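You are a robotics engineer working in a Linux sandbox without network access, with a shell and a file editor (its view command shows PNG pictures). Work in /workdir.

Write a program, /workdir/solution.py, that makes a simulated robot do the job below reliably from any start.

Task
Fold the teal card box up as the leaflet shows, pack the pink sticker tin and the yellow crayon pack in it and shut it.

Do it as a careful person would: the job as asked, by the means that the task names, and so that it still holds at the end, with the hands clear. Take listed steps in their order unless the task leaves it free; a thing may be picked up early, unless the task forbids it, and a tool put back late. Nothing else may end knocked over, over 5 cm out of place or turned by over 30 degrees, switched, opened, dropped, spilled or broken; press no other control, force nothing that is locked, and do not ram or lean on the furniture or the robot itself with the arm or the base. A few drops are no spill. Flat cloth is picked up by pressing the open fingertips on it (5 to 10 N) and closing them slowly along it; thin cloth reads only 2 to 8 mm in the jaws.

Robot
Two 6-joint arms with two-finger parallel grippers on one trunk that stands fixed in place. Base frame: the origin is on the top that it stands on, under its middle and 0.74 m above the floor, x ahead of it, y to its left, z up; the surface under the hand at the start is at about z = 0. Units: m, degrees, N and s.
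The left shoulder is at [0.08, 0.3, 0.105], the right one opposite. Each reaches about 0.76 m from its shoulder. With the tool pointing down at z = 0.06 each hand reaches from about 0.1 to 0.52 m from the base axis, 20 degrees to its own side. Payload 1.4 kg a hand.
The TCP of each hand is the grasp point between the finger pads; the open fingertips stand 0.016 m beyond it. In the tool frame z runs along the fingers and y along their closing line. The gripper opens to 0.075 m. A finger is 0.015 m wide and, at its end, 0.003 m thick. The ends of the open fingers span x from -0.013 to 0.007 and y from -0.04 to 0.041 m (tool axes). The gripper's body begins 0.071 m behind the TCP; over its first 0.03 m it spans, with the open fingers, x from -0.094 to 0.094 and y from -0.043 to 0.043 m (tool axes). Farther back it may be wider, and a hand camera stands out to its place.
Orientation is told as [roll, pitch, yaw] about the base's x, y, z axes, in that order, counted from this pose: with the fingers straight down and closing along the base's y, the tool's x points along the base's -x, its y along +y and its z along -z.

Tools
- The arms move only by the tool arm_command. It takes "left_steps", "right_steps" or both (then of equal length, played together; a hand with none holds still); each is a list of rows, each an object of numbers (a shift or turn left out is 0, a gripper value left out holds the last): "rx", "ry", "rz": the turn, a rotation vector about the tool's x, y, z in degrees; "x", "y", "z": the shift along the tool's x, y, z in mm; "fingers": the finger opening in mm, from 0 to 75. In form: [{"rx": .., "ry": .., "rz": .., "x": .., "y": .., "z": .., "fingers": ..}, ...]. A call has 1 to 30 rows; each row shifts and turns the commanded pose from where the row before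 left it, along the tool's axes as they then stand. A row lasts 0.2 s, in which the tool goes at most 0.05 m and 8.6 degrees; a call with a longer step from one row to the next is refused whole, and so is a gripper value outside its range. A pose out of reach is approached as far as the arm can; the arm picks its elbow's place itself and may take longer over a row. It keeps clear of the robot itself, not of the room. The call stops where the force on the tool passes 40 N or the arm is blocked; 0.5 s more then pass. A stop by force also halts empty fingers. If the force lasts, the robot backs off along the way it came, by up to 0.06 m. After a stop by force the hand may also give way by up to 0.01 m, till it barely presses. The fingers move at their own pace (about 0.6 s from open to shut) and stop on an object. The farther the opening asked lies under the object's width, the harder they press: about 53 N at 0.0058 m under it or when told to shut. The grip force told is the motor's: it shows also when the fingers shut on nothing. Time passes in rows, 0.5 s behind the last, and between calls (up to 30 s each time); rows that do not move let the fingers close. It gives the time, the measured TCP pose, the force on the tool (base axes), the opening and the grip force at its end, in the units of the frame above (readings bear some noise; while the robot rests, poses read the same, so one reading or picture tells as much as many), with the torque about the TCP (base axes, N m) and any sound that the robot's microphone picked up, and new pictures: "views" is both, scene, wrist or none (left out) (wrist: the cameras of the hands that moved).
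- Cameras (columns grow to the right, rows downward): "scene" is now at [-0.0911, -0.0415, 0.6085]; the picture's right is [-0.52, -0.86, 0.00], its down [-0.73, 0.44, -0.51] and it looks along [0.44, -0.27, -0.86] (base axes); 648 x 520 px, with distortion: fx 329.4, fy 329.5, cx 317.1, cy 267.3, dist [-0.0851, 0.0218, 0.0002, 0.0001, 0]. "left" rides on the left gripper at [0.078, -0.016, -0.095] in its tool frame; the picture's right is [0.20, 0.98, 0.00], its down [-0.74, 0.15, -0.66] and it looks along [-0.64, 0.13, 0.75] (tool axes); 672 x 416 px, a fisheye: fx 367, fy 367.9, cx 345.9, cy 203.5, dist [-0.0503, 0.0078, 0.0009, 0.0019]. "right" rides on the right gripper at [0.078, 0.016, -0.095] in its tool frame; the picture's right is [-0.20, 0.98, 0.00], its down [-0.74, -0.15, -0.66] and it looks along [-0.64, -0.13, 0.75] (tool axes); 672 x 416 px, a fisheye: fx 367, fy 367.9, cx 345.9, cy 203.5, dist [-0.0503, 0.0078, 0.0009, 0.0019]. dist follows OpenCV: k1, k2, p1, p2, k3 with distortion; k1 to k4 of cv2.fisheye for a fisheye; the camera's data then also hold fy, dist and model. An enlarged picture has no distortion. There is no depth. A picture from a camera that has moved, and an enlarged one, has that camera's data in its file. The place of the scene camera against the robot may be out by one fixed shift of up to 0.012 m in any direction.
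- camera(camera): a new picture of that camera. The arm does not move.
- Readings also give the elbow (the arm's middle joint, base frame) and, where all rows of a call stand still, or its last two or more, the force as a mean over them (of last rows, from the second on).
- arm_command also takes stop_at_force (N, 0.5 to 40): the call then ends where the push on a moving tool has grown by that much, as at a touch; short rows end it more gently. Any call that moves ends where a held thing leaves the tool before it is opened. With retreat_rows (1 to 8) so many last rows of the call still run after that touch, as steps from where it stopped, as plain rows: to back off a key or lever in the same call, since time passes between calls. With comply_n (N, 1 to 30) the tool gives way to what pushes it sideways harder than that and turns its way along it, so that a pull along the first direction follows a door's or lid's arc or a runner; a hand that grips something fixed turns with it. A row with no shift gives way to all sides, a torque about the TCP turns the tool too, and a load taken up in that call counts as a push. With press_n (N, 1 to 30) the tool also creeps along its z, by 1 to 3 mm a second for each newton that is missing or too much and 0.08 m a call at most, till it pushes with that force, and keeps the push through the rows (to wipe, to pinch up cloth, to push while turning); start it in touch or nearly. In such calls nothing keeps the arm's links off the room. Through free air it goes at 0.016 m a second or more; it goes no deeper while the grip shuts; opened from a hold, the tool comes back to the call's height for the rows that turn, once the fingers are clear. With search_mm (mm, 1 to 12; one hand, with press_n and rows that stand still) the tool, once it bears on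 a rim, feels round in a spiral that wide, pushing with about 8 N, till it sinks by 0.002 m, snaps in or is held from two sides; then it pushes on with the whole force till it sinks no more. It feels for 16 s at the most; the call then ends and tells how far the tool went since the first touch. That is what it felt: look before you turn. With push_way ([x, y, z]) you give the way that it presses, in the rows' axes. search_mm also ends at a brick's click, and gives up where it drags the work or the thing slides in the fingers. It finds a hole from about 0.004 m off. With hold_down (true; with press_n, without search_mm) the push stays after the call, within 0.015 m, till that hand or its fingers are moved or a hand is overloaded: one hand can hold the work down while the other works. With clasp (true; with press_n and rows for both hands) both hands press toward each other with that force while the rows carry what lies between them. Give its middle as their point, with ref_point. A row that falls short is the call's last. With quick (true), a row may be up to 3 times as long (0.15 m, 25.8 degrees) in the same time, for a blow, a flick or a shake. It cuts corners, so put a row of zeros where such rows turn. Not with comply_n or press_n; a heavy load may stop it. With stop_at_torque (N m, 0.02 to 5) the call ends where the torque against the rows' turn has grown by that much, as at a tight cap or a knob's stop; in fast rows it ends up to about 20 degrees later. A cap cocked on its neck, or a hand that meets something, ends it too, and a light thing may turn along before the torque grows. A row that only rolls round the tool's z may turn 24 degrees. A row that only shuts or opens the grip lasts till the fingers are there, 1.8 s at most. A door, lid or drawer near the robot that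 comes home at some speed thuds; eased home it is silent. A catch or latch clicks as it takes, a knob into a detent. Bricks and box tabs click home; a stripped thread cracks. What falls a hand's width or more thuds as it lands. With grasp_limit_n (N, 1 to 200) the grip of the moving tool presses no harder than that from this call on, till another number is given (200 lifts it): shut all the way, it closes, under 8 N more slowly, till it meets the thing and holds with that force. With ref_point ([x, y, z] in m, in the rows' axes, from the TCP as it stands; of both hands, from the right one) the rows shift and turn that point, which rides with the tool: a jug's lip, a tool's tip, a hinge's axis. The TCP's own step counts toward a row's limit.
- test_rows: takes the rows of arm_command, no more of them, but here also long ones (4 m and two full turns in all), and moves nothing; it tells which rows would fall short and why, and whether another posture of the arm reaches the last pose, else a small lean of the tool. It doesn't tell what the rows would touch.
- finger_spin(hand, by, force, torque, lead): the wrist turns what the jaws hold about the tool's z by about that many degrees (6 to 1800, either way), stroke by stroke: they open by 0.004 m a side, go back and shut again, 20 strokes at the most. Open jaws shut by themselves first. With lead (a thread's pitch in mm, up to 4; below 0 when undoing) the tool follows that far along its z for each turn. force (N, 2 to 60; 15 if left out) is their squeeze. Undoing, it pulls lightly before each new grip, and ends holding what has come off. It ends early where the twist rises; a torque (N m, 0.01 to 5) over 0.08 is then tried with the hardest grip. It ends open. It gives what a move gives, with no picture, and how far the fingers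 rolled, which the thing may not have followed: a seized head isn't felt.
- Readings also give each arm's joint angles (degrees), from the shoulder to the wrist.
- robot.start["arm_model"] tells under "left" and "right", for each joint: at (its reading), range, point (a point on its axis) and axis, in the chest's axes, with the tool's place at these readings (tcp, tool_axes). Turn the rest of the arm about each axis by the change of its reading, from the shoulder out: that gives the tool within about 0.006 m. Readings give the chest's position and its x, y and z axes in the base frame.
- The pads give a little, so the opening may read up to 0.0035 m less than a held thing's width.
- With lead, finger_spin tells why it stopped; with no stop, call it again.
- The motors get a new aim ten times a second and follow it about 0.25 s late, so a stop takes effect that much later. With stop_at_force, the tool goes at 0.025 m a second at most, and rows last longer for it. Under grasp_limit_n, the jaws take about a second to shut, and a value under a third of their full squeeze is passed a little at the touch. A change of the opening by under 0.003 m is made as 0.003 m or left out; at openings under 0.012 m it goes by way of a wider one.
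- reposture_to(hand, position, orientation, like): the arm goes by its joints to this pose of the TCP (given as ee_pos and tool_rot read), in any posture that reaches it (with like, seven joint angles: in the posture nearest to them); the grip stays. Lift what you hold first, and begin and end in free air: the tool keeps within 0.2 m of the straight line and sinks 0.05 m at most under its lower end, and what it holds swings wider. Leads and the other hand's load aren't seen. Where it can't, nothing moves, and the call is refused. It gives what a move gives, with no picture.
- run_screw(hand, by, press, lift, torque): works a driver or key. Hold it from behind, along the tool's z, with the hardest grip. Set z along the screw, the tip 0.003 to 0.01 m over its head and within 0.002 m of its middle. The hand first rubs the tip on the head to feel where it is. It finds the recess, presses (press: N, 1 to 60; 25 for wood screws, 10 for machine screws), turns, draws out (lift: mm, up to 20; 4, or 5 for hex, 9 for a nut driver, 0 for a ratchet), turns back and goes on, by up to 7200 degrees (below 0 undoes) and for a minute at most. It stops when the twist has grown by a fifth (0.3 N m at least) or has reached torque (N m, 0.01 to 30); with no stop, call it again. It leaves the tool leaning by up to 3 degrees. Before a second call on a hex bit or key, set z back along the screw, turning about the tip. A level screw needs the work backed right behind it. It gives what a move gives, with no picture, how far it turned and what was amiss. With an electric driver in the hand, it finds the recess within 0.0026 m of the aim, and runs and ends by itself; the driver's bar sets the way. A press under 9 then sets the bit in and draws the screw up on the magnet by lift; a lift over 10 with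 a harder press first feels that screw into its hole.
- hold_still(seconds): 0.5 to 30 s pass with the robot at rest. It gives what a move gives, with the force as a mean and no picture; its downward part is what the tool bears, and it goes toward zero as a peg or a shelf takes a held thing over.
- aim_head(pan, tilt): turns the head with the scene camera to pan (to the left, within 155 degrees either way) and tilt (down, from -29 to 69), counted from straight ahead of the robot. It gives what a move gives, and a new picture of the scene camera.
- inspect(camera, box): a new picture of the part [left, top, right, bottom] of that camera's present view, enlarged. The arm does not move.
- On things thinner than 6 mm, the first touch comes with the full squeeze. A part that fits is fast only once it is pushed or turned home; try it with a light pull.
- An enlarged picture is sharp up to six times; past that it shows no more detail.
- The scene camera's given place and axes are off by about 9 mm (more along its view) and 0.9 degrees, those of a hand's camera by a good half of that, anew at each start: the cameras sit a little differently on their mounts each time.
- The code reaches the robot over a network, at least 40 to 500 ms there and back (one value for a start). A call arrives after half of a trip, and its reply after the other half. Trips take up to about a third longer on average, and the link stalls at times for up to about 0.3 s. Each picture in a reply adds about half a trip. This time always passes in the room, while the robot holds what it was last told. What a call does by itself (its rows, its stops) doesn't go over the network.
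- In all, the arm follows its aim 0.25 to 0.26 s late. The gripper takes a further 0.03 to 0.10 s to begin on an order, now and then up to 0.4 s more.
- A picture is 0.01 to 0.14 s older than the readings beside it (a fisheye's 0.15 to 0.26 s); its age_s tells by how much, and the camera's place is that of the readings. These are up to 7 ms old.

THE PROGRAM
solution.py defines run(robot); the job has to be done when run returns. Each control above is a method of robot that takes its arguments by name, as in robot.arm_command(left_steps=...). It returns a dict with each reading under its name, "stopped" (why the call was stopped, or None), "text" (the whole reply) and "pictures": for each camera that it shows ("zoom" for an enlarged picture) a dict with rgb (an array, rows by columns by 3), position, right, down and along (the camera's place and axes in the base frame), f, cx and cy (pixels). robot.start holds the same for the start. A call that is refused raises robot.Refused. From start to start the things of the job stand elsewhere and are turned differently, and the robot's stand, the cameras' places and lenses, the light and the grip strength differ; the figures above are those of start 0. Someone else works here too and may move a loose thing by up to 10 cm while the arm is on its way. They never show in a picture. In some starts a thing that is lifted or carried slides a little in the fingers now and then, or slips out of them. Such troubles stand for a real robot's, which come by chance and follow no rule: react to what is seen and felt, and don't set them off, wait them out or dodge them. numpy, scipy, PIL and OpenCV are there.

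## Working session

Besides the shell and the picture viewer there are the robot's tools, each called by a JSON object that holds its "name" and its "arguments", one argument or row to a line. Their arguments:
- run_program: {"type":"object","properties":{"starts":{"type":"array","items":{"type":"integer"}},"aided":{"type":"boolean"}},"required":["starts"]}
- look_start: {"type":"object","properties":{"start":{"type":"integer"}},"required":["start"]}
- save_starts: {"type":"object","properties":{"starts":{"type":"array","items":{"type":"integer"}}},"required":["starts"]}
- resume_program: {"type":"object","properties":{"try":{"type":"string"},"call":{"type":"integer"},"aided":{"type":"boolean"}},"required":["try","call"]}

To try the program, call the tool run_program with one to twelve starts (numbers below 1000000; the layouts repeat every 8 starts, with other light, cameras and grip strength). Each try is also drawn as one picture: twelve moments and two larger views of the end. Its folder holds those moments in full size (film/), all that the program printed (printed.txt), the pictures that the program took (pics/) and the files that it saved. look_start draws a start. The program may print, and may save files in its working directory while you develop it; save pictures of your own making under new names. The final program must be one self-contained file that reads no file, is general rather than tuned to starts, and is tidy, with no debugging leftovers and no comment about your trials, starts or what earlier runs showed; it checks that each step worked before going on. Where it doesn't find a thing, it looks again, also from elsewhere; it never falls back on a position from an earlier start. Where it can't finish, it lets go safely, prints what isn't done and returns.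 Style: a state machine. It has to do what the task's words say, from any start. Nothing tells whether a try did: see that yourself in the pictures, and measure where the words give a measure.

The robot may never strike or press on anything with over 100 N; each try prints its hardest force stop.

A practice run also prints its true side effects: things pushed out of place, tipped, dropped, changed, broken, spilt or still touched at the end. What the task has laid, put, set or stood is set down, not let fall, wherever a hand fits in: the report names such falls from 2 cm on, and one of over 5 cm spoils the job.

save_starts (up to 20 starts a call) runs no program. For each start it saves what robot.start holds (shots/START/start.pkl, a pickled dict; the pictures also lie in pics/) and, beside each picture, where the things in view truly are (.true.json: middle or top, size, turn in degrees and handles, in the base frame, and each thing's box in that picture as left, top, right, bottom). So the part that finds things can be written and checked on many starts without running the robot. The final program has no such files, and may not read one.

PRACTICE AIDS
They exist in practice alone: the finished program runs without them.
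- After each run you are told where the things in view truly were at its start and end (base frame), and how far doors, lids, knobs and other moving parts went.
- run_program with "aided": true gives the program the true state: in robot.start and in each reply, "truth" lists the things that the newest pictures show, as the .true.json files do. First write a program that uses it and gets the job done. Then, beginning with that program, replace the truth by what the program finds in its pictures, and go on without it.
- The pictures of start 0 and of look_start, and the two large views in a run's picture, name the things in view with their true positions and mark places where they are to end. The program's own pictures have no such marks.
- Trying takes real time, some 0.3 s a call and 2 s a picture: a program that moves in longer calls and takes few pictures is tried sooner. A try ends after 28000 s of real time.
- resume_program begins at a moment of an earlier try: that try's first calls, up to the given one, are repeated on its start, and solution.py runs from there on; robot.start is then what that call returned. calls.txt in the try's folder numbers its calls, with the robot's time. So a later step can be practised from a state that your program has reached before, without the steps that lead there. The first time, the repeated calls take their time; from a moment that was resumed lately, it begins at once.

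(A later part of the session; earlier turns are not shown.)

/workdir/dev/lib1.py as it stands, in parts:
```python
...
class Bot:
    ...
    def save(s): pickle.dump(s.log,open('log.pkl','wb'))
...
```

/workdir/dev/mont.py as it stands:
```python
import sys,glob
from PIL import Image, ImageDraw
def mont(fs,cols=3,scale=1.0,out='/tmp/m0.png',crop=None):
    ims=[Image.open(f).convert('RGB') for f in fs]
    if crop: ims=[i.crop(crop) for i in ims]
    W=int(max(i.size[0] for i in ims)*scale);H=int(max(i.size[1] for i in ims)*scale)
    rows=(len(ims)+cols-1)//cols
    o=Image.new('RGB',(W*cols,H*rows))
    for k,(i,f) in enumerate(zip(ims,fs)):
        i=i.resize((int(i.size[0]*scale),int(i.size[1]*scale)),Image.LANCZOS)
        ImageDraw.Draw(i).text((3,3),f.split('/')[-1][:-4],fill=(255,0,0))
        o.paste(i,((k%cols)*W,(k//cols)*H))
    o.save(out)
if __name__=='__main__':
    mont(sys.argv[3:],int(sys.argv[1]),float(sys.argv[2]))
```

View /workdir/runs/102_start145/film.png

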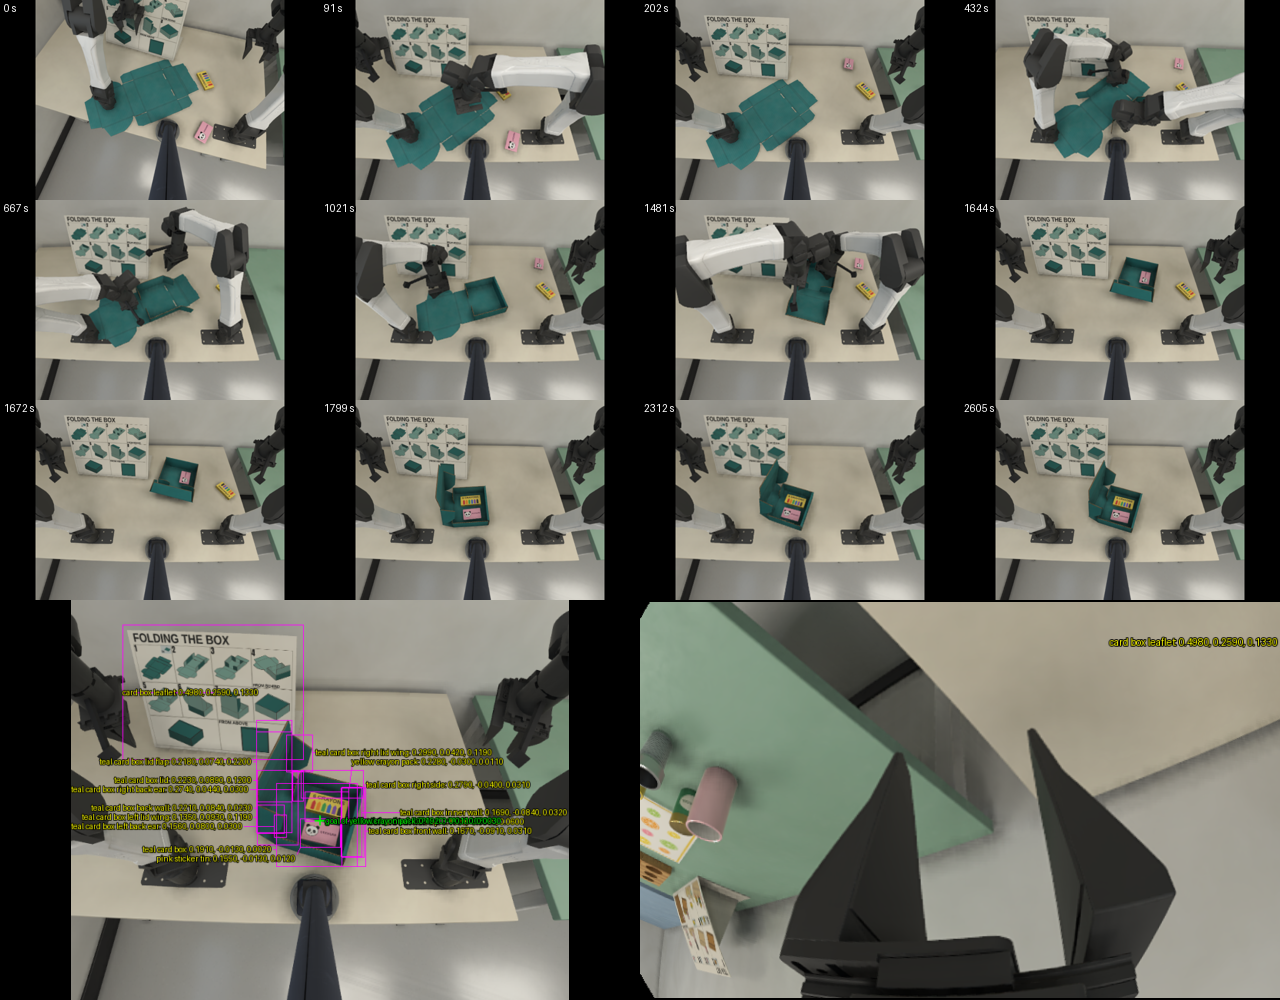

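```bash
cd /workdir/runs/102_start145; python3 /workdir/dev/mont.py 3 0.62 pics/808_zoom.png pics/811_right.png pics/839_zoom.png pics/854_zoom.png pics/857_right.png pics/883_zoom.png; sed -n '752,783p' calls.txt | awk '{printf "%s:%s ", $1,$2}'; cd /workdir; grep -h -A26 "^-- TuckFlap" runs/101_start105/out.txt runs/099_start77/out.txt | cut -c1-165 | sed -E 's/ +/ /g' | head -64
```

```text
752:1734.0 753:1737.7 754:1740.1 755:1741.1 756:1742.3 757:1744.3 758:1749.5 759:1750.8 760:1752.0 761:1753.5 762:1754.2 763:1757.3 764:1758.5 765:1762.3 766:1765.2 767:1766.2 768:1767.2 769:1768.2 770:1769.2 771:1770.4 772:1771.5 773:1772.2 774:1775.9 775:1777.7 776:1779.1 777:1784.1 778:1785.2 779:1787.6 780:1794.5 781:1797.0 782:1797.1 783:1799.4 -- TuckFlap lid 10.1 left (0, np.float64(110.0), 75, 0, 1) [ 0. -77.] [ 0. -57.4] call 700
 hold r tip [ -2.1 -77.1 64.7] lag [-2.1 -0.1 -0. ] F [ 1.8 -3.3 13.6] gap 0.0 box 297 -93 9 0 
 pushed l tip [ -2.6 18.2 150.3] lag [-0.6 1. 1.1] F [-2.1 4.3 -0.7] gap 0.0 box 297 -93 9 0 bw=90 l=36
 over l tip [ -3.5 -3.9 129.9] lag [-0.6 -0. 1.9] F [-1.1 3.6 -0.2] gap 0.0 box 298 -94 9 0 bw=90 l=52
 taken r tip [ -3. -54.8 155.4] lag [-0.1 0.1 1.2] F [-1.9 0.1 0.2] gap 49.4 box 298 -94 9 0 bw=90 l=53 lf=64
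 backing l tip [-3.9 83.1 44.6] lag [-1.5 1.3 0.6] F [-1.8 2.7 0.8] gap 0.0 box 298 -97 9 0 bw=90 l=52 lf=70
 poke 57 78 given -6.7 r tip [ -2.7 -53.4 142.9] lag [-0.3 0.9 0.9] F [ 0.9 -1.4 3.1] gap 49.4 box 298 -97 9 0 bw=90 l=56 lf=78
 poke 59 94 given -6.7 r tip [ -2.7 -51.4 132.3] lag [-0.6 -0.5 1.5] F [ 2.6 -3.6 2. ] gap 49.7 box 298 -97 9 0 bw=90 l=58 lf=87
 poke 62 106 given -6.8 r tip [ -2.4 -47.7 121.3] lag [-0.6 -1.1 0.9] F [ 1.7 -3. 1.2] gap 49.7 box 298 -97 9 0 bw=90 l=61 lf=99
 poke 65 112 given -6.8 r tip [ -2.2 -47.3 113.5] lag [-0.5 -2.2 0.6] F [ 0. -4.8 2.9] gap 49.7 box 298 -97 9 0 bw=90 l=64 lf=104
 poke 66 112 given -6.8 r tip [ -2.3 -53.7 104.6] lag [ 0.1 -0.7 -0. ] F [ 2.7 -0. 0.6] gap 32.4 box 298 -97 9 0 bw=90 l=65 lf=108
 poke 71 112 given -6.8 r tip [ -2.6 -55.4 93.6] lag [-0.1 -0.9 1.2] F [ 0.9 -2.1 2.2] gap 32.1 box 298 -97 9 0 bw=90 l=70 lf=105
 poke 75 111 given -6.8 r tip [ -2.7 -57.1 82.5] lag [-0.4 -1.7 1. ] F [ 0. -1.7 2.1] gap 35.1 box 298 -97 9 0 bw=90 l=75 lf=103
 poke 76 110 given -6.8 r tip [ -2.8 -57.1 80.2] lag [-0.8 -2. 0.9] F [ 0. -3. 0.7] gap 35.1 box 298 -97 9 0 bw=90 l=76 lf=103
 on lid l tip [-3.6 -8.7 85.5] lag [-1.1 0.6 2.6] F [0.9 0.1 2.3] gap 0.0 box 298 -96 9 0 bw=87 l=80 lf=94
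 left r tip [ -2.8 -92.1 108.8] lag [-0.3 0.6 0.5] F [-0.6 -0. -0.5] gap 48.1 box 298 -96 9 0 bw=87 l=80 lf=94
 home l tip [ -2.8 -12.8 63.8] lag [-0.3 -0.4 4.1] F [-0.6 0.9 2.1] gap 0.0 box 298 -96 9 0 bw=88 l=93 lf=87
 look 232 0.93 at [298. -96. 9.] err [12.9 -1.5 0.3] iw+3 lf-33 | rbe=90 bw=88 l=93 lf=87 | STATE 729 44m
END cpu 199 s
--
-- TuckFlap lid 7.9 left (0, np.float64(110.0), 75, -45, 1) [ 0. -77.] [ 0. -57.4] call 640
 hold r tip [ -0.3 -67.9 52.9] lag [-1.7 9.1 0.4] F [0.7 0.9 6.7] gap 0.0 box 259 -94 -23 0 
 pushed l tip [ 0.3 27.5 152. ] lag [2. 1.7 2.8] F [-2.3 0.8 0. ] gap 0.0 box 259 -94 -23 0 l=34 bw=90
 over l tip [ -0.5 57.2 127.7] lag [ 0.2 1.5 -0.3] F [-1.8 3.3 -0.3] gap 0.0 box 239 -142 -22 0 l=28 bw=89
 taken r tip [ -1. 43. 155.7] lag [-0.6 -0.2 1.3] F [ 1.7 -0.2 0.7] gap 50.4 box 225 -178 -21 0 lf=49 l=23 bw=74
 backing l tip [ 0. 177.7 44.5] lag [-1.8 0.7 0.5] F [-1.5 0.1 0.7] gap 0.0 box 225 -178 -21 0 lf=49 bw=42
 poke 57 78 given -7.3 r tip [ -0.8 40.4 143.3] lag [-0.2 0. 1.4] F [0.3 1.1 1.2] gap 50.4 box 225 -178 -21 0 lf=49 bw=42
 poke 59 94 given -7.4 r tip [ -0.1 43.7 131.9] lag [ 0.2 -0.7 1.6] F [ 0.9 -0.1 1.6] gap 50.4 box 225 -178 -21 0 lf=49 bw=42
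 poke 62 106 given -7.4 r tip [ -1.1 48.1 121.7] lag [-0.5 -0.1 1.4] F [ 0.3 -0.3 0.9] gap 50.4 box 225 -178 -21 0 lf=49 bw=42
 poke 65 112 given -7.4 r tip [ -0.3 49.7 113.3] lag [-0.4 1.1 0.8] F [ 1. 1.3 -0.1] gap 50.4 box 225 -178 -21 0 lf=49 bw=42
 poke 66 112 given -7.4 r tip [ 0.2 43.2 104.8] lag [0.8 1.6 0.1] F [ 1. 0.2 -0.2] gap 31.3 box 225 -178 -21 0 lf=49 bw=42
 poke 71 112 given -7.5 r tip [-1. 38.5 93.4] lag [0.3 0.6 1. ] F [0. 0. 1.1] gap 31.3 box 225 -178 -21 0 lf=49 bw=42
 poke 75 111 given -7.5 r tip [-1.7 37.8 82.7] lag [-0.8 0.1 1. ] F [-0.1 -0.3 0.3] gap 34.4 box 225 -178 -21 0 lf=49 bw=42
 poke 76 110 given -7.5 r tip [-1.1 37.9 81. ] lag [-1.3 0.3 1.7] F [-0.3 0.2 0. ] gap 34.4 box 225 -178 -21 0 lf=49 bw=42
 on lid l tip [ 1.3 128.7 84.8] lag [-0.3 1. 1.9] F [0.4 1.1 1.1] gap 0.0 box 211 -217 -20 0 lf=49 l=18 bw=56
 left r tip [ -1.2 44.1 108.3] lag [ 0.1 -0.2 -0.1] F [-0.6 -0. -1.9] gap 48.4 box 211 -217 -20 0 lf=49 l=18 bw=56
 home l tip [ 0.2 126. 59.6] lag [-1.3 1.4 0. ] F [-0.1 0.8 2.1] gap 0.0 box 211 -217 -20 0 lf=49 l=18 bw=53
 unsure 312 0.18
 look 423 0.87 at [ 211. -218. -20.] err [9.4 1.1 0.4] wt+4 iw-3 bw-5 l+7 lf-6 | bw=42 | STATE 670 34m
MOVE [252.1 -59.7 -21.5] 7.4
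-- Carry lid 20.0 right call 670
 gripped r tip [91.3 -0.3 33.9] lag [-0.2 -0.3 0.4] F [-0.7 -0.4 -0.4] gap 2.5 box 211 -218 -20 0 
 look 453 0.92 at [247. -62. -21.] err [ 7.7 1.2 -0.1] wt+4 iw-3 | | STATE 680 35m
-- TuckFlap lid 6.9 left (0, np.float64(96.0), 60, 0, 1) [ 0. -77.] [ 0. -57.1] call 680
 hold r tip [ 1.8 -76.4 60.8] lag [3.2 7.1 0.5] F [-1.3 -3.1 12. ] gap 0.0 box 252 -57 -22 0 
 pushed l tip [ -2.6 25.9 137.2] lag [-0.9 1.5 -0.9] F [1.1 0.1 0.6] gap 0.0 box 254 -56 -22 0 l=37 bw=90
 over l tip [ -1.6 9.2 120.9] lag [-0.7 -0.2 1.1] F [-2. 1.2 0.8] gap 0.0 box 252 -60 -21 0 l=50 bw=90
 taken r tip [ -0.9 -53.9 155.5] lag [-0.1 -0.6 0.2] F [-0.1 -1.7 2.3] gap 49.9 box 252 -60 -21 0 lf=69 l=52 bw=90
 backing l tip [-2.6 85.6 43.5] lag [-0.6 2.6 -0.5] F [1.9 2.6 0.4] gap 0.0 box 251 -62 -22 0 lf=72 l=52 bw=90
 poke 57 78 given -5.4 r tip [ -0.2 -49.8 143.1] lag [-0.5 -1.1 1.1] F [ 0.9 -2.2 2.9] gap 49.9 box 251 -62 -22 0 lf=84 l=54 bw=90
 poke 59 94 given -5.4 r tip [ -0.7 -44.6 130.2] lag [-1.3 -1.2 -0.4] F [ 1.3 -3.2 3.1] gap 49.9 box 251 -62 -22 0 lf=100 l=57 bw=90
 poke 62 106 given -5.4 r tip [ -0.6 -42.5 120.6] lag [-1.9 -2.1 -1.7] F [ 0.7 -3.3 2.5] gap 49.9 box 251 -62 -22 0 lf=108 l=61 bw=90
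 poke 65 112 given -5.4 r tip [ -0.3 -41.7 113.2] lag [-2.2 -3.1 -2.1] F [-0. -3.1 1.9] gap 49.9 box 251 -62 -22 0 lf=112 l=63 bw=90
 poke 66 112 given -5.4 r tip [ 0.3 -47.8 103.8] lag [ 0. -0.3 -0.8] F [0.5 0.1 1.8] gap 31.5 box 251 -62 -22 0 lf=117 l=65 bw=90
 poke 71 112 given -5.4 r tip [ -0.5 -49.9 91.3] lag [-0.8 -0.7 -1.9] F [-0.2 -2.2 1.8] gap 31.5 box 251 -62 -22 0 lf=116 l=71 bw=90
 poke 75 111 given -5.4 r tip [ -1.8 -50.6 82. ] lag [-2. -0.5 -2.5] F [-1.3 -3.4 -0.2] gap 32.6 box 251 -62 -21 0 lf=116 l=75 bw=90
 poke 76 110 given -5.3 r tip [ -1.3 -51.1 80.8] lag [-2.6 -0.5 -1.9] F [ 1.4 -0.4 0.9] gap 35.8 box 251 -62 -21 0 lf=113 l=75 bw=90
 on lid l tip [-1.2 -6.4 85.6] lag [-0.1 0.6 2.7] F [0.2 1.3 1.4] gap 0.0 box 252 -61 -22 0 lf=109 l=79 bw=87
 left r tip [ 1.3 -87.6 107.2] lag [ 0.1 1.5 -1.2] F [-0.2 1.3 -2.1] gap 48.2 box 252 -59 -22 0 lf=94 l=79 bw=87
 home l tip [ -0.3 -12.6 62.8] lag [-0. -0.7 3.1] F [0.3 0.6 2.7] gap 0.0 box 252 -59 -22 0 lf=88 l=92 bw=88
 look 260 0.90 at [252. -59. -22.] err [7.6 0.8 0.8] wt+5 iw-4 lf-15 | bw=88 l=92 lf=88 | STATE 710 37m
END cpu 156 s
```

View /tmp/m0.png

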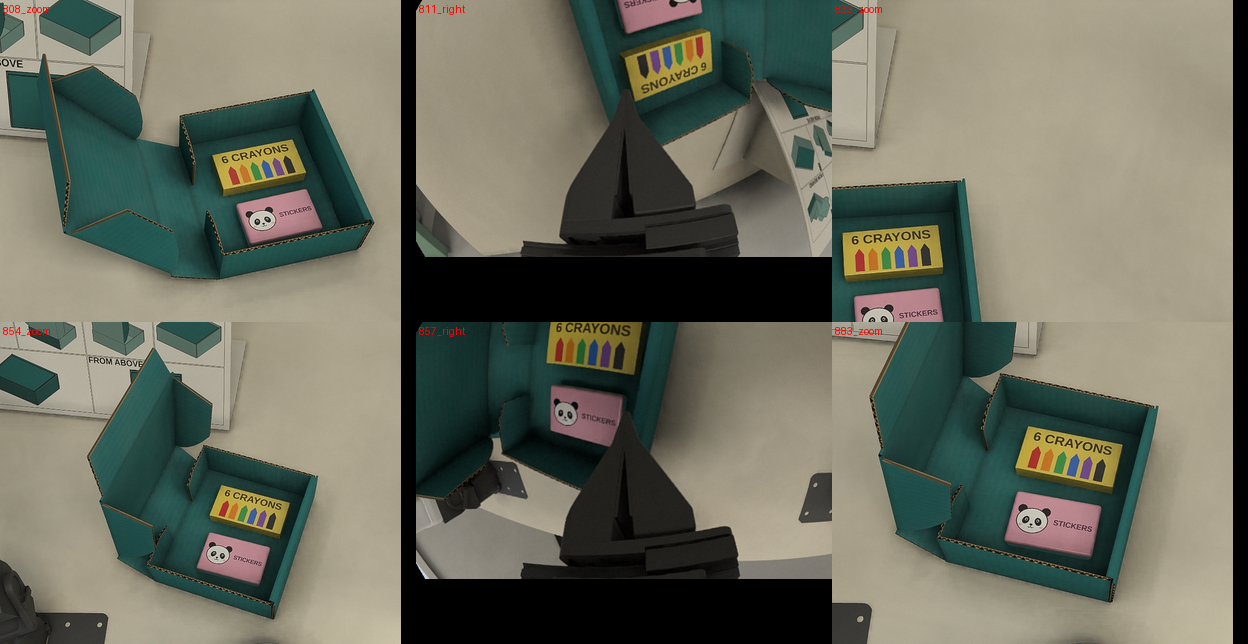

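```bash
cd /workdir && cmp solution.py bak/solution_102.py && echo same && wc solution.py && ls runs | grep '^102_' && ls runs/102_start136 && python3 -c "
from PIL import Image
print(Image.open('runs/102_start136/film.png').size)" ; ls runs/102_start136/film
```

```text
same
  2523  16249 133192 solution.py
102_start136
102_start137
102_start138
102_start139
102_start140
102_start141
102_start142
102_start143
102_start144
102_start145
102_start146
102_start147
calls.txt
film
film.png
pics
printed.txt
solution.py
(1280, 1000)
00_0s.png
01_33s.png
02_110s.png
03_155s.png
04_242s.png
05_382s.png
06_593s.png
07_734s.png
08_910s.png
09_1123s.png
10_1435s.png
11_1594s.png
```

```bash
cd /workdir && ls src && grep -n "^class \|^def " solution.py | head -200
```

```text
a_geom.py
b_rig.py
c_sight.py
d_plan.py
e_strokes.py
f_job.py
head.txt
27:def shift(x=0.0, y=0.0, z=0.0):
33:def spin(axis, angle):
41:def twist(vector):
48:def untwist(frame):
52:def inverse(frame):
59:def carry(frame, points):
63:def planar(x, y, yaw):
67:def unplanar(frame):
71:def between(a, b, step, turn):
78:def unit(vector):
82:def dot(a, b):
86:def cross(a, b):
103:def arm_plane(azimuth):
108:def joints_for(hand, pose):
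125:def chain(hand, joints):
144:def pose_at(hand, joints):
148:def within_range(hand, joints):
158:def joint_room(joints):
175:def hand_balls(poses, gap, camera_side):
181:def balls(hand, joints, gap):
188:def fingertip(frame, flip, offset=0.0):
197:def mirrored(half):
201:def ear(way):
205:def wing(way):
241:class Box:
290:def squares_apart(these, those):
294:def from_feet(points):
299:def arms_apart(mine, theirs):
304:class Room:
355:def joint_line(a, b, step=2.5):
359:def find_way(room, hand, start, goal, gap, want):
404:class Hitch(Exception):
408:class NoWay(Hitch):
412:class Stuck(Exception):
419:class Arm:
540:class Rig:
565:def disc(size):
569:class View:
678:def along_outline(outline, spacing):
688:def half_planes(outline):
701:def panel_frames(box):
705:def on_panels(frames, panels, local):
709:def first_hit(frames, eye, points, own):
720:def is_cut():
730:class Rim:
776:def least_squares(errors, values, spreads, rounds=3):
787:def align(view, model, spreads, reaches, among=NAMES):
805:def best_place(evidence, points, weights, middle, reach, step):
821:class Fit:
842:def place_box(view, box, reach):
855:def places_near(view, box):
860:def places_anywhere(view, box):
865:def find_blank(view):
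871:def seek_box(view, box, variants, places):
877:def family(name):
882:def bent(name, angle):
890:def shapes_of(name):
897:def scan_fold(view, box, name, inertia):
914:def raised(box):
918:def follow(view, box, moved, loose, place=0, camera=(0, 0), reaches=NEAR):
944:def find_leaflet(view, box):
957:def table_tint(view, box):
967:def find_table(views, box, leaflet):
984:def on_table(table, points):
989:def find_item(view, name, table):
1025:def find_fingertips(views, mount):
1037:class Eyes:
1141:def parkings(hand):
1146:def idle_cover(room, hand):
1151:def worth(clearance):
1155:def holds_at(spots, height=CARD, yaws=range(0, 360, 30), slants=SLANTS):
1161:def grips_on(box, walls, places=(-40, 0, 40)):
1168:class Hold:
1186:class Press(Hold):
1209:class Clamp(Hold):
1231:class Seat(Hold):
1250:class Brace(Press):
1261:class Poke(Hold):
1276:class Stroke:
1362:def sprung(angle):
1367:def grip_wall(job, arm, pose, gap):
1376:class LiftEdge(Stroke):
1420:class FoldOver(Stroke):
1480:class Straighten(Stroke):
1496:class RollInnerWall(Stroke):
1592:class TurnEar(Stroke):
1661:def lid_stages(box, far, bend):
1669:def only(box, names):
1673:class LiftLid(Stroke):
1710:class PushLid(Stroke):
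1744:class TuckFlap(PushLid):
1806:class PressLid(Stroke):
1824:def grips_across():
1830:def hover(job, arm, name, pose, gap):
1843:def drag(arm, start, way, force):
1851:class Slide(Stroke):
1878:class Pack(Stroke):
1942:def glide(start, goal, count):
1949:class Drag(Stroke):
1964:class Carry(Stroke):
1991:class Bench:
2351:def effort(dx, dy, turn):
2355:class Job(Bench):
2521:def run(robot):
```

```bash
cd /workdir && python3 - <<'EOF'
from PIL import Image, ImageDraw
im=Image.open('runs/102_start136/film.png'); print(im.size)
tiles=[]
for s in range(136,148):
    im=Image.open(f'runs/102_start{s}/film.png').convert('RGB')
    t=im.crop((0,im.size[1]-400,1280,im.size[1]))
    ImageDraw.Draw(t).text((5,5),str(s),fill=(255,0,0))
    tiles.append(t)
for k in range(3):
    m=Image.new('RGB',(1280,1600))
    for i in range(4): m.paste(tiles[k*4+i],(0,400*i))
    m.save(f'/tmp/end{k}.png')
EOF
sed -n 1661,1822p solution.py
```

```text
(1280, 1000)
def lid_stages(box, far, bend):
    """The box as its lid turns that far in all; bend: the lid's own crease at the time when the back wall stands."""
    wall, lid = (box.folds[name] for name in HINGES)
    totals = np.linspace(wall + lid, far, 21)
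    walls = np.interp(totals, [wall + lid, 90 + max(bend, lid + 3)], [wall, 90])
    return [box.changed(HOME, dict(zip(HINGES, (wall, total - wall)))) for total, wall in zip(totals, walls)]


def only(box, names):
    return box.blocks(set(PANELS) - set(names))


class LiftLid(Stroke):
    """Lead the lid up by a wing, which pivots between the pads, and bend its crease until a hand has room behind it."""
    FAR, THEN = 72.0, ((62, 12), (52, 22), (42, 33), (32, 43), (22, 53), (22, 42), (22, 32), (21, 24))

    def __init__(self, box, farther):
        self.stages = lid_stages(box, self.FAR, 6) + [box.changed(HOME, {"back wall": wall, "lid": lid * farther}) for wall, lid in self.THEN]
        ways = [(abs(way[1] - 85) * 0.03 + (40 - way[2]) * 0.08 + way[3] * 0.2, [self.pose(*way, i) for i in (*range(0, 26, 5), 28)], way)
                for way in itertools.product((1, -1), (70, 85, 105), (0, 10, 20, 30, 40), (0, 8, 16), FLIPS)]
        spots = [(u, v, cost) for u in (-55, 0, 55) for v, cost in ((-35, 2), (0, 0), (30, 0))]
        super().__init__(box, ways, 10.0, family("back wall"), [Press(spots)], self.stages[20].folds,
                         [only(stage, (*HINGES, "lid flap")) for stage in self.stages[::5]])

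    def pose(self, side, along, lean, out, flip, i):
        """The hand comes to lean toward the front as the lid rises. It may lean out from the lid, but leaves the wing upright."""
        pivot = carry(self.stages[i].frames()["lid"], [side * 88.5, along, 36])
        lean, out = np.interp(i, [0, 20, 25, 28], [0, lean, lean, lean - 21]), np.interp(i, [0, 20, 25, 28], [0, out, out, -5])
        return fingertip(shift(*pivot) @ spin("x", lean) @ spin("y", side * out) @ shift(z=-10) @ spin("z", 90), flip)

    def do(self, job, arm, settings, holds):
        path = [job.box.place @ self.pose(*settings, i) for i in range(len(self.stages))]
        arm.travel(path[0] @ shift(z=-45), job.room(), 36)
        self.holds[0].take(job, arm.other(), holds[0])
        job.register(arm)
        arm.move([path[0] @ shift(z=-40), path[0]])
        arm.stay(6, 0, grasp_limit_n=12)
        if arm.gap() > 8:
            raise Hitch("the wing is not between the pads")
        arm.move(path[1:21])
        arm.move(path[21:26])
        back = job.box.place[:3, 1]
        trail = np.clip((carry(arm.pose(), [0, 0, TIP]) - carry(arm.aim(), [0, 0, TIP])) @ back, 0, 20)
        arm.move([shift(*-trail * back) @ path[25]], step=10)
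        arm.move(path[26:])
        arm.stay(2, 30, grasp_limit_n=200)
        arm.back_off(45)


class PushLid(Stroke):
    """Push the lid from behind until the back wall stands, while the other hand holds the box.

    The more the lid's own crease is bent already, the nearer to it the hand pushes.
    """

    def __init__(self, box):
        self.stages = lid_stages(box, 90 + max(38, box.folds["lid"] + 6), 35)
        along = np.interp(box.folds["lid"], [27, 50], [110, 30])
        ways = [(abs(way[0]) * 0.02 + abs(way[1] - along) * 0.05 + abs(way[3]) * 0.06 + abs(way[2] - 60) * 0.02, self.key_poses_of(*way), way)
                for way in itertools.product((-45, 0, 45), along + np.array([-14, 0, 14]), (45, 60, 75, 88), (-45, -25, -12, 0, 12, 25, 45), FLIPS)]
        super().__init__(box, ways, 0.0, family("back wall"), [Brace()], self.stages[-1].folds,
                         [only(stage, family("back wall")) for stage in self.stages[::5]])

    def key_poses_of(self, *way):
        return [self.pose(*way, i, 3) for i in range(0, 21, 5)]

    def pose(self, x, along, lean, tilt, flip, i, off=0.0):
        stage = self.stages[i]
        lean = np.interp(stage.folds["back wall"] + stage.folds["lid"], [70, 136], [lean, 46])
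        tip = carry(stage.frames()["lid"], [x, along, -CARD / 2 - 3 - off])
        return fingertip(shift(*tip) @ spin("x", -lean) @ spin("y", tilt), flip)

    def push(self, job, arm, settings, holds):
        arm.travel(job.box.place @ self.pose(*settings, 0, 22), job.room(), 0)
        self.holds[0].take(job, arm.other(), holds[0])
        job.box = job.box.changed(shift(*(arm.other().pose() - holds[0])[:2, 3]) @ job.box.place)
        arm.move([job.box.place @ self.pose(*settings, i) for i in range(21)])

    def do(self, job, arm, settings, holds):
        self.push(job, arm, settings, holds)
        arm.move([job.box.place @ self.pose(*settings, i, off) for i, off in zip(range(18, -1, -3), (0, 0, 2, 5, 10, 16, 22))])


class TuckFlap(PushLid):
    """Push the lid over until its wings have entered. The other hand takes it over and bends the flap with its lower
    finger while the first backs the box, lays its upper finger on the lid, and leads the flap in behind the front wall.
    The first hand then presses the lid home."""
    BACK, DEPTH, PRESSED = (0, 86, 44), 29.0, 90.0
    # The lid's and the flap's angles.
    BENDING, ENTERING = ((57, 78), (59, 94), (62, 106), (65, 112)), ((66, 112), (71, 112), (75, 111), (76, 110))

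    def __init__(self, box, deeper):
        self.over, self.deeper = max(54.0, box.folds["lid"] + 6), deeper
        super().__init__(box)
        self.holds[0].moves = np.array([HOME, shift(0, -45, 25)])
        self.holds += [Poke([self.on_flap(self.over, box.folds["lid flap"], 14), self.on_flap(*self.ENTERING[-1]) - 8 * UP])]

    def shape(self, lid, flap=90):
        return self.stages[-1].changed(folds={"lid": lid, "lid flap": flap}).frames()

    def on_flap(self, lid, flap, off=0.0):
        return carry(self.shape(lid, flap)["lid flap"], [0, self.DEPTH, -CARD / 2 - off])

    def astride(self, pose, lid, flap, off=0.0, closed=False):
        """The pose, so turned, and the opening that put the lower finger on the flap and the upper one over or on the lid."""
        point, closing, cover = self.on_flap(lid, flap, off), pose[:3, 1] * np.sign(pose[2, 1]), self.shape(lid)["lid"]
        gap = min(1 - (carry(inverse(cover), point)[2] + CARD / 2) / (closing @ cover[:3, 2]), Poke.gap) if closed else Poke.gap
        return shift(*point + closing * gap / 2 - carry(pose, [0, 0, TIP])) @ pose, gap

    def key_poses_of(self, *way):
        return super().key_poses_of(*way) + [self.on_lid(way, way[1], self.over), self.backing(way), self.on_lid(way, self.PRESSED, 85)]

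    def on_lid(self, way, along, angle, off=0.0):
        return fingertip(shift(*carry(self.shape(angle)["lid"], [way[0], along, -CARD / 2 - 3 - off])) @ spin("x", -46) @ spin("y", way[3]), way[4])

    def backing(self, way, behind=0.0, above=0.0):
        return fingertip(shift(*self.BACK) @ shift(0, behind, above) @ spin("x", -55) @ spin("y", np.clip(way[3], -25, 25)), way[4])

    def do(self, job, arm, way, holds):
        other, poke, flap = arm.other(), inverse(job.box.place) @ holds[1], self.box.folds["lid flap"]
        self.push(job, arm, way, holds)
        place, back = job.box.place, job.box.place[:3, 1]
        self.holds[0].leave(other)
        job.eyes.forget()
        job.box = self.stages[-1].changed(place, {"lid": self.over})
        other.move([shift(*-45 * back) @ other.aim()])
        arm.move([place @ self.on_lid(way, way[1], self.over)], step=8)
        other.travel(place @ self.astride(poke, self.over, flap, 22)[0], job.room(), Poke.gap)
        other.move([place @ self.astride(poke, self.over + 2, flap + 4)[0]], step=8)
        arm.move(place @ np.array([self.on_lid(way, way[1], self.over, 18), self.backing(way, 16, 40), self.backing(way, 16), self.backing(way, -8)]), step=15)
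        for stations in self.BENDING, self.ENTERING:
            bias = np.zeros(3)
            for lid, flap in stations:
                pose, gap = self.astride(poke, max(lid, self.over + 2), flap, closed=stations is self.ENTERING)
                given = (arm.pose() - place @ self.backing(way))[:3, 3] @ back
                goal = shift(*(given + self.deeper) * back) @ place @ pose
                other.move([shift(*bias) @ goal], gap, step=6)
                bias = np.clip(bias + (goal - other.pose())[:3, 3], -8, 8)
        place = shift(*given * back) @ place
        arm.move(place @ np.array([self.backing(way, 16), self.backing(way, 16, 50), *(self.on_lid(way, self.PRESSED, 76, off) for off in (20, -3))]), step=15)
        other.move([shift(*6 * UP - 3 * back) @ goal] * 2 + [shift(*28 * UP - 35 * back) @ goal], gap + 14, step=10)
        arm.move([place @ self.on_lid(way, self.PRESSED, 91, -3)], step=6)
        arm.move(place @ np.array([self.on_lid(way, self.PRESSED, 91, 15), self.pose(*way, 0, 22)]), step=12)


class PressLid(Stroke):
    """Press the lid down near its front edge until it is level, and leave toward the front, where it can't spring against the hand."""

    def __init__(self, box, deeper):
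        spot = np.maximum(carry(box.changed(HOME).frames()["lid"], [0, 132, -CARD / 2]), [0, -60, 63])
        level = np.array([0, -49, 60 - deeper])
        self.path = [shift(*way - level) for way in (spot + 25 * UP, spot, level, level + 22 * UP, (0, -105, 100))]
        super().__init__(box, [(cost, self.path @ pose, pose)
                               for cost, pose in holds_at([(x, level[1], abs(x) * 0.05) for x in (-30, 0, 30)], level[2])],
                         0.0, tuple(PANELS))

    def do(self, job, arm, pose, holds):
        path = list(job.box.place @ self.path @ pose)
        arm.travel(path[0], job.room(), 0)
        arm.move(path[1:3], step=6)
        arm.move(path[3:], step=12)
```

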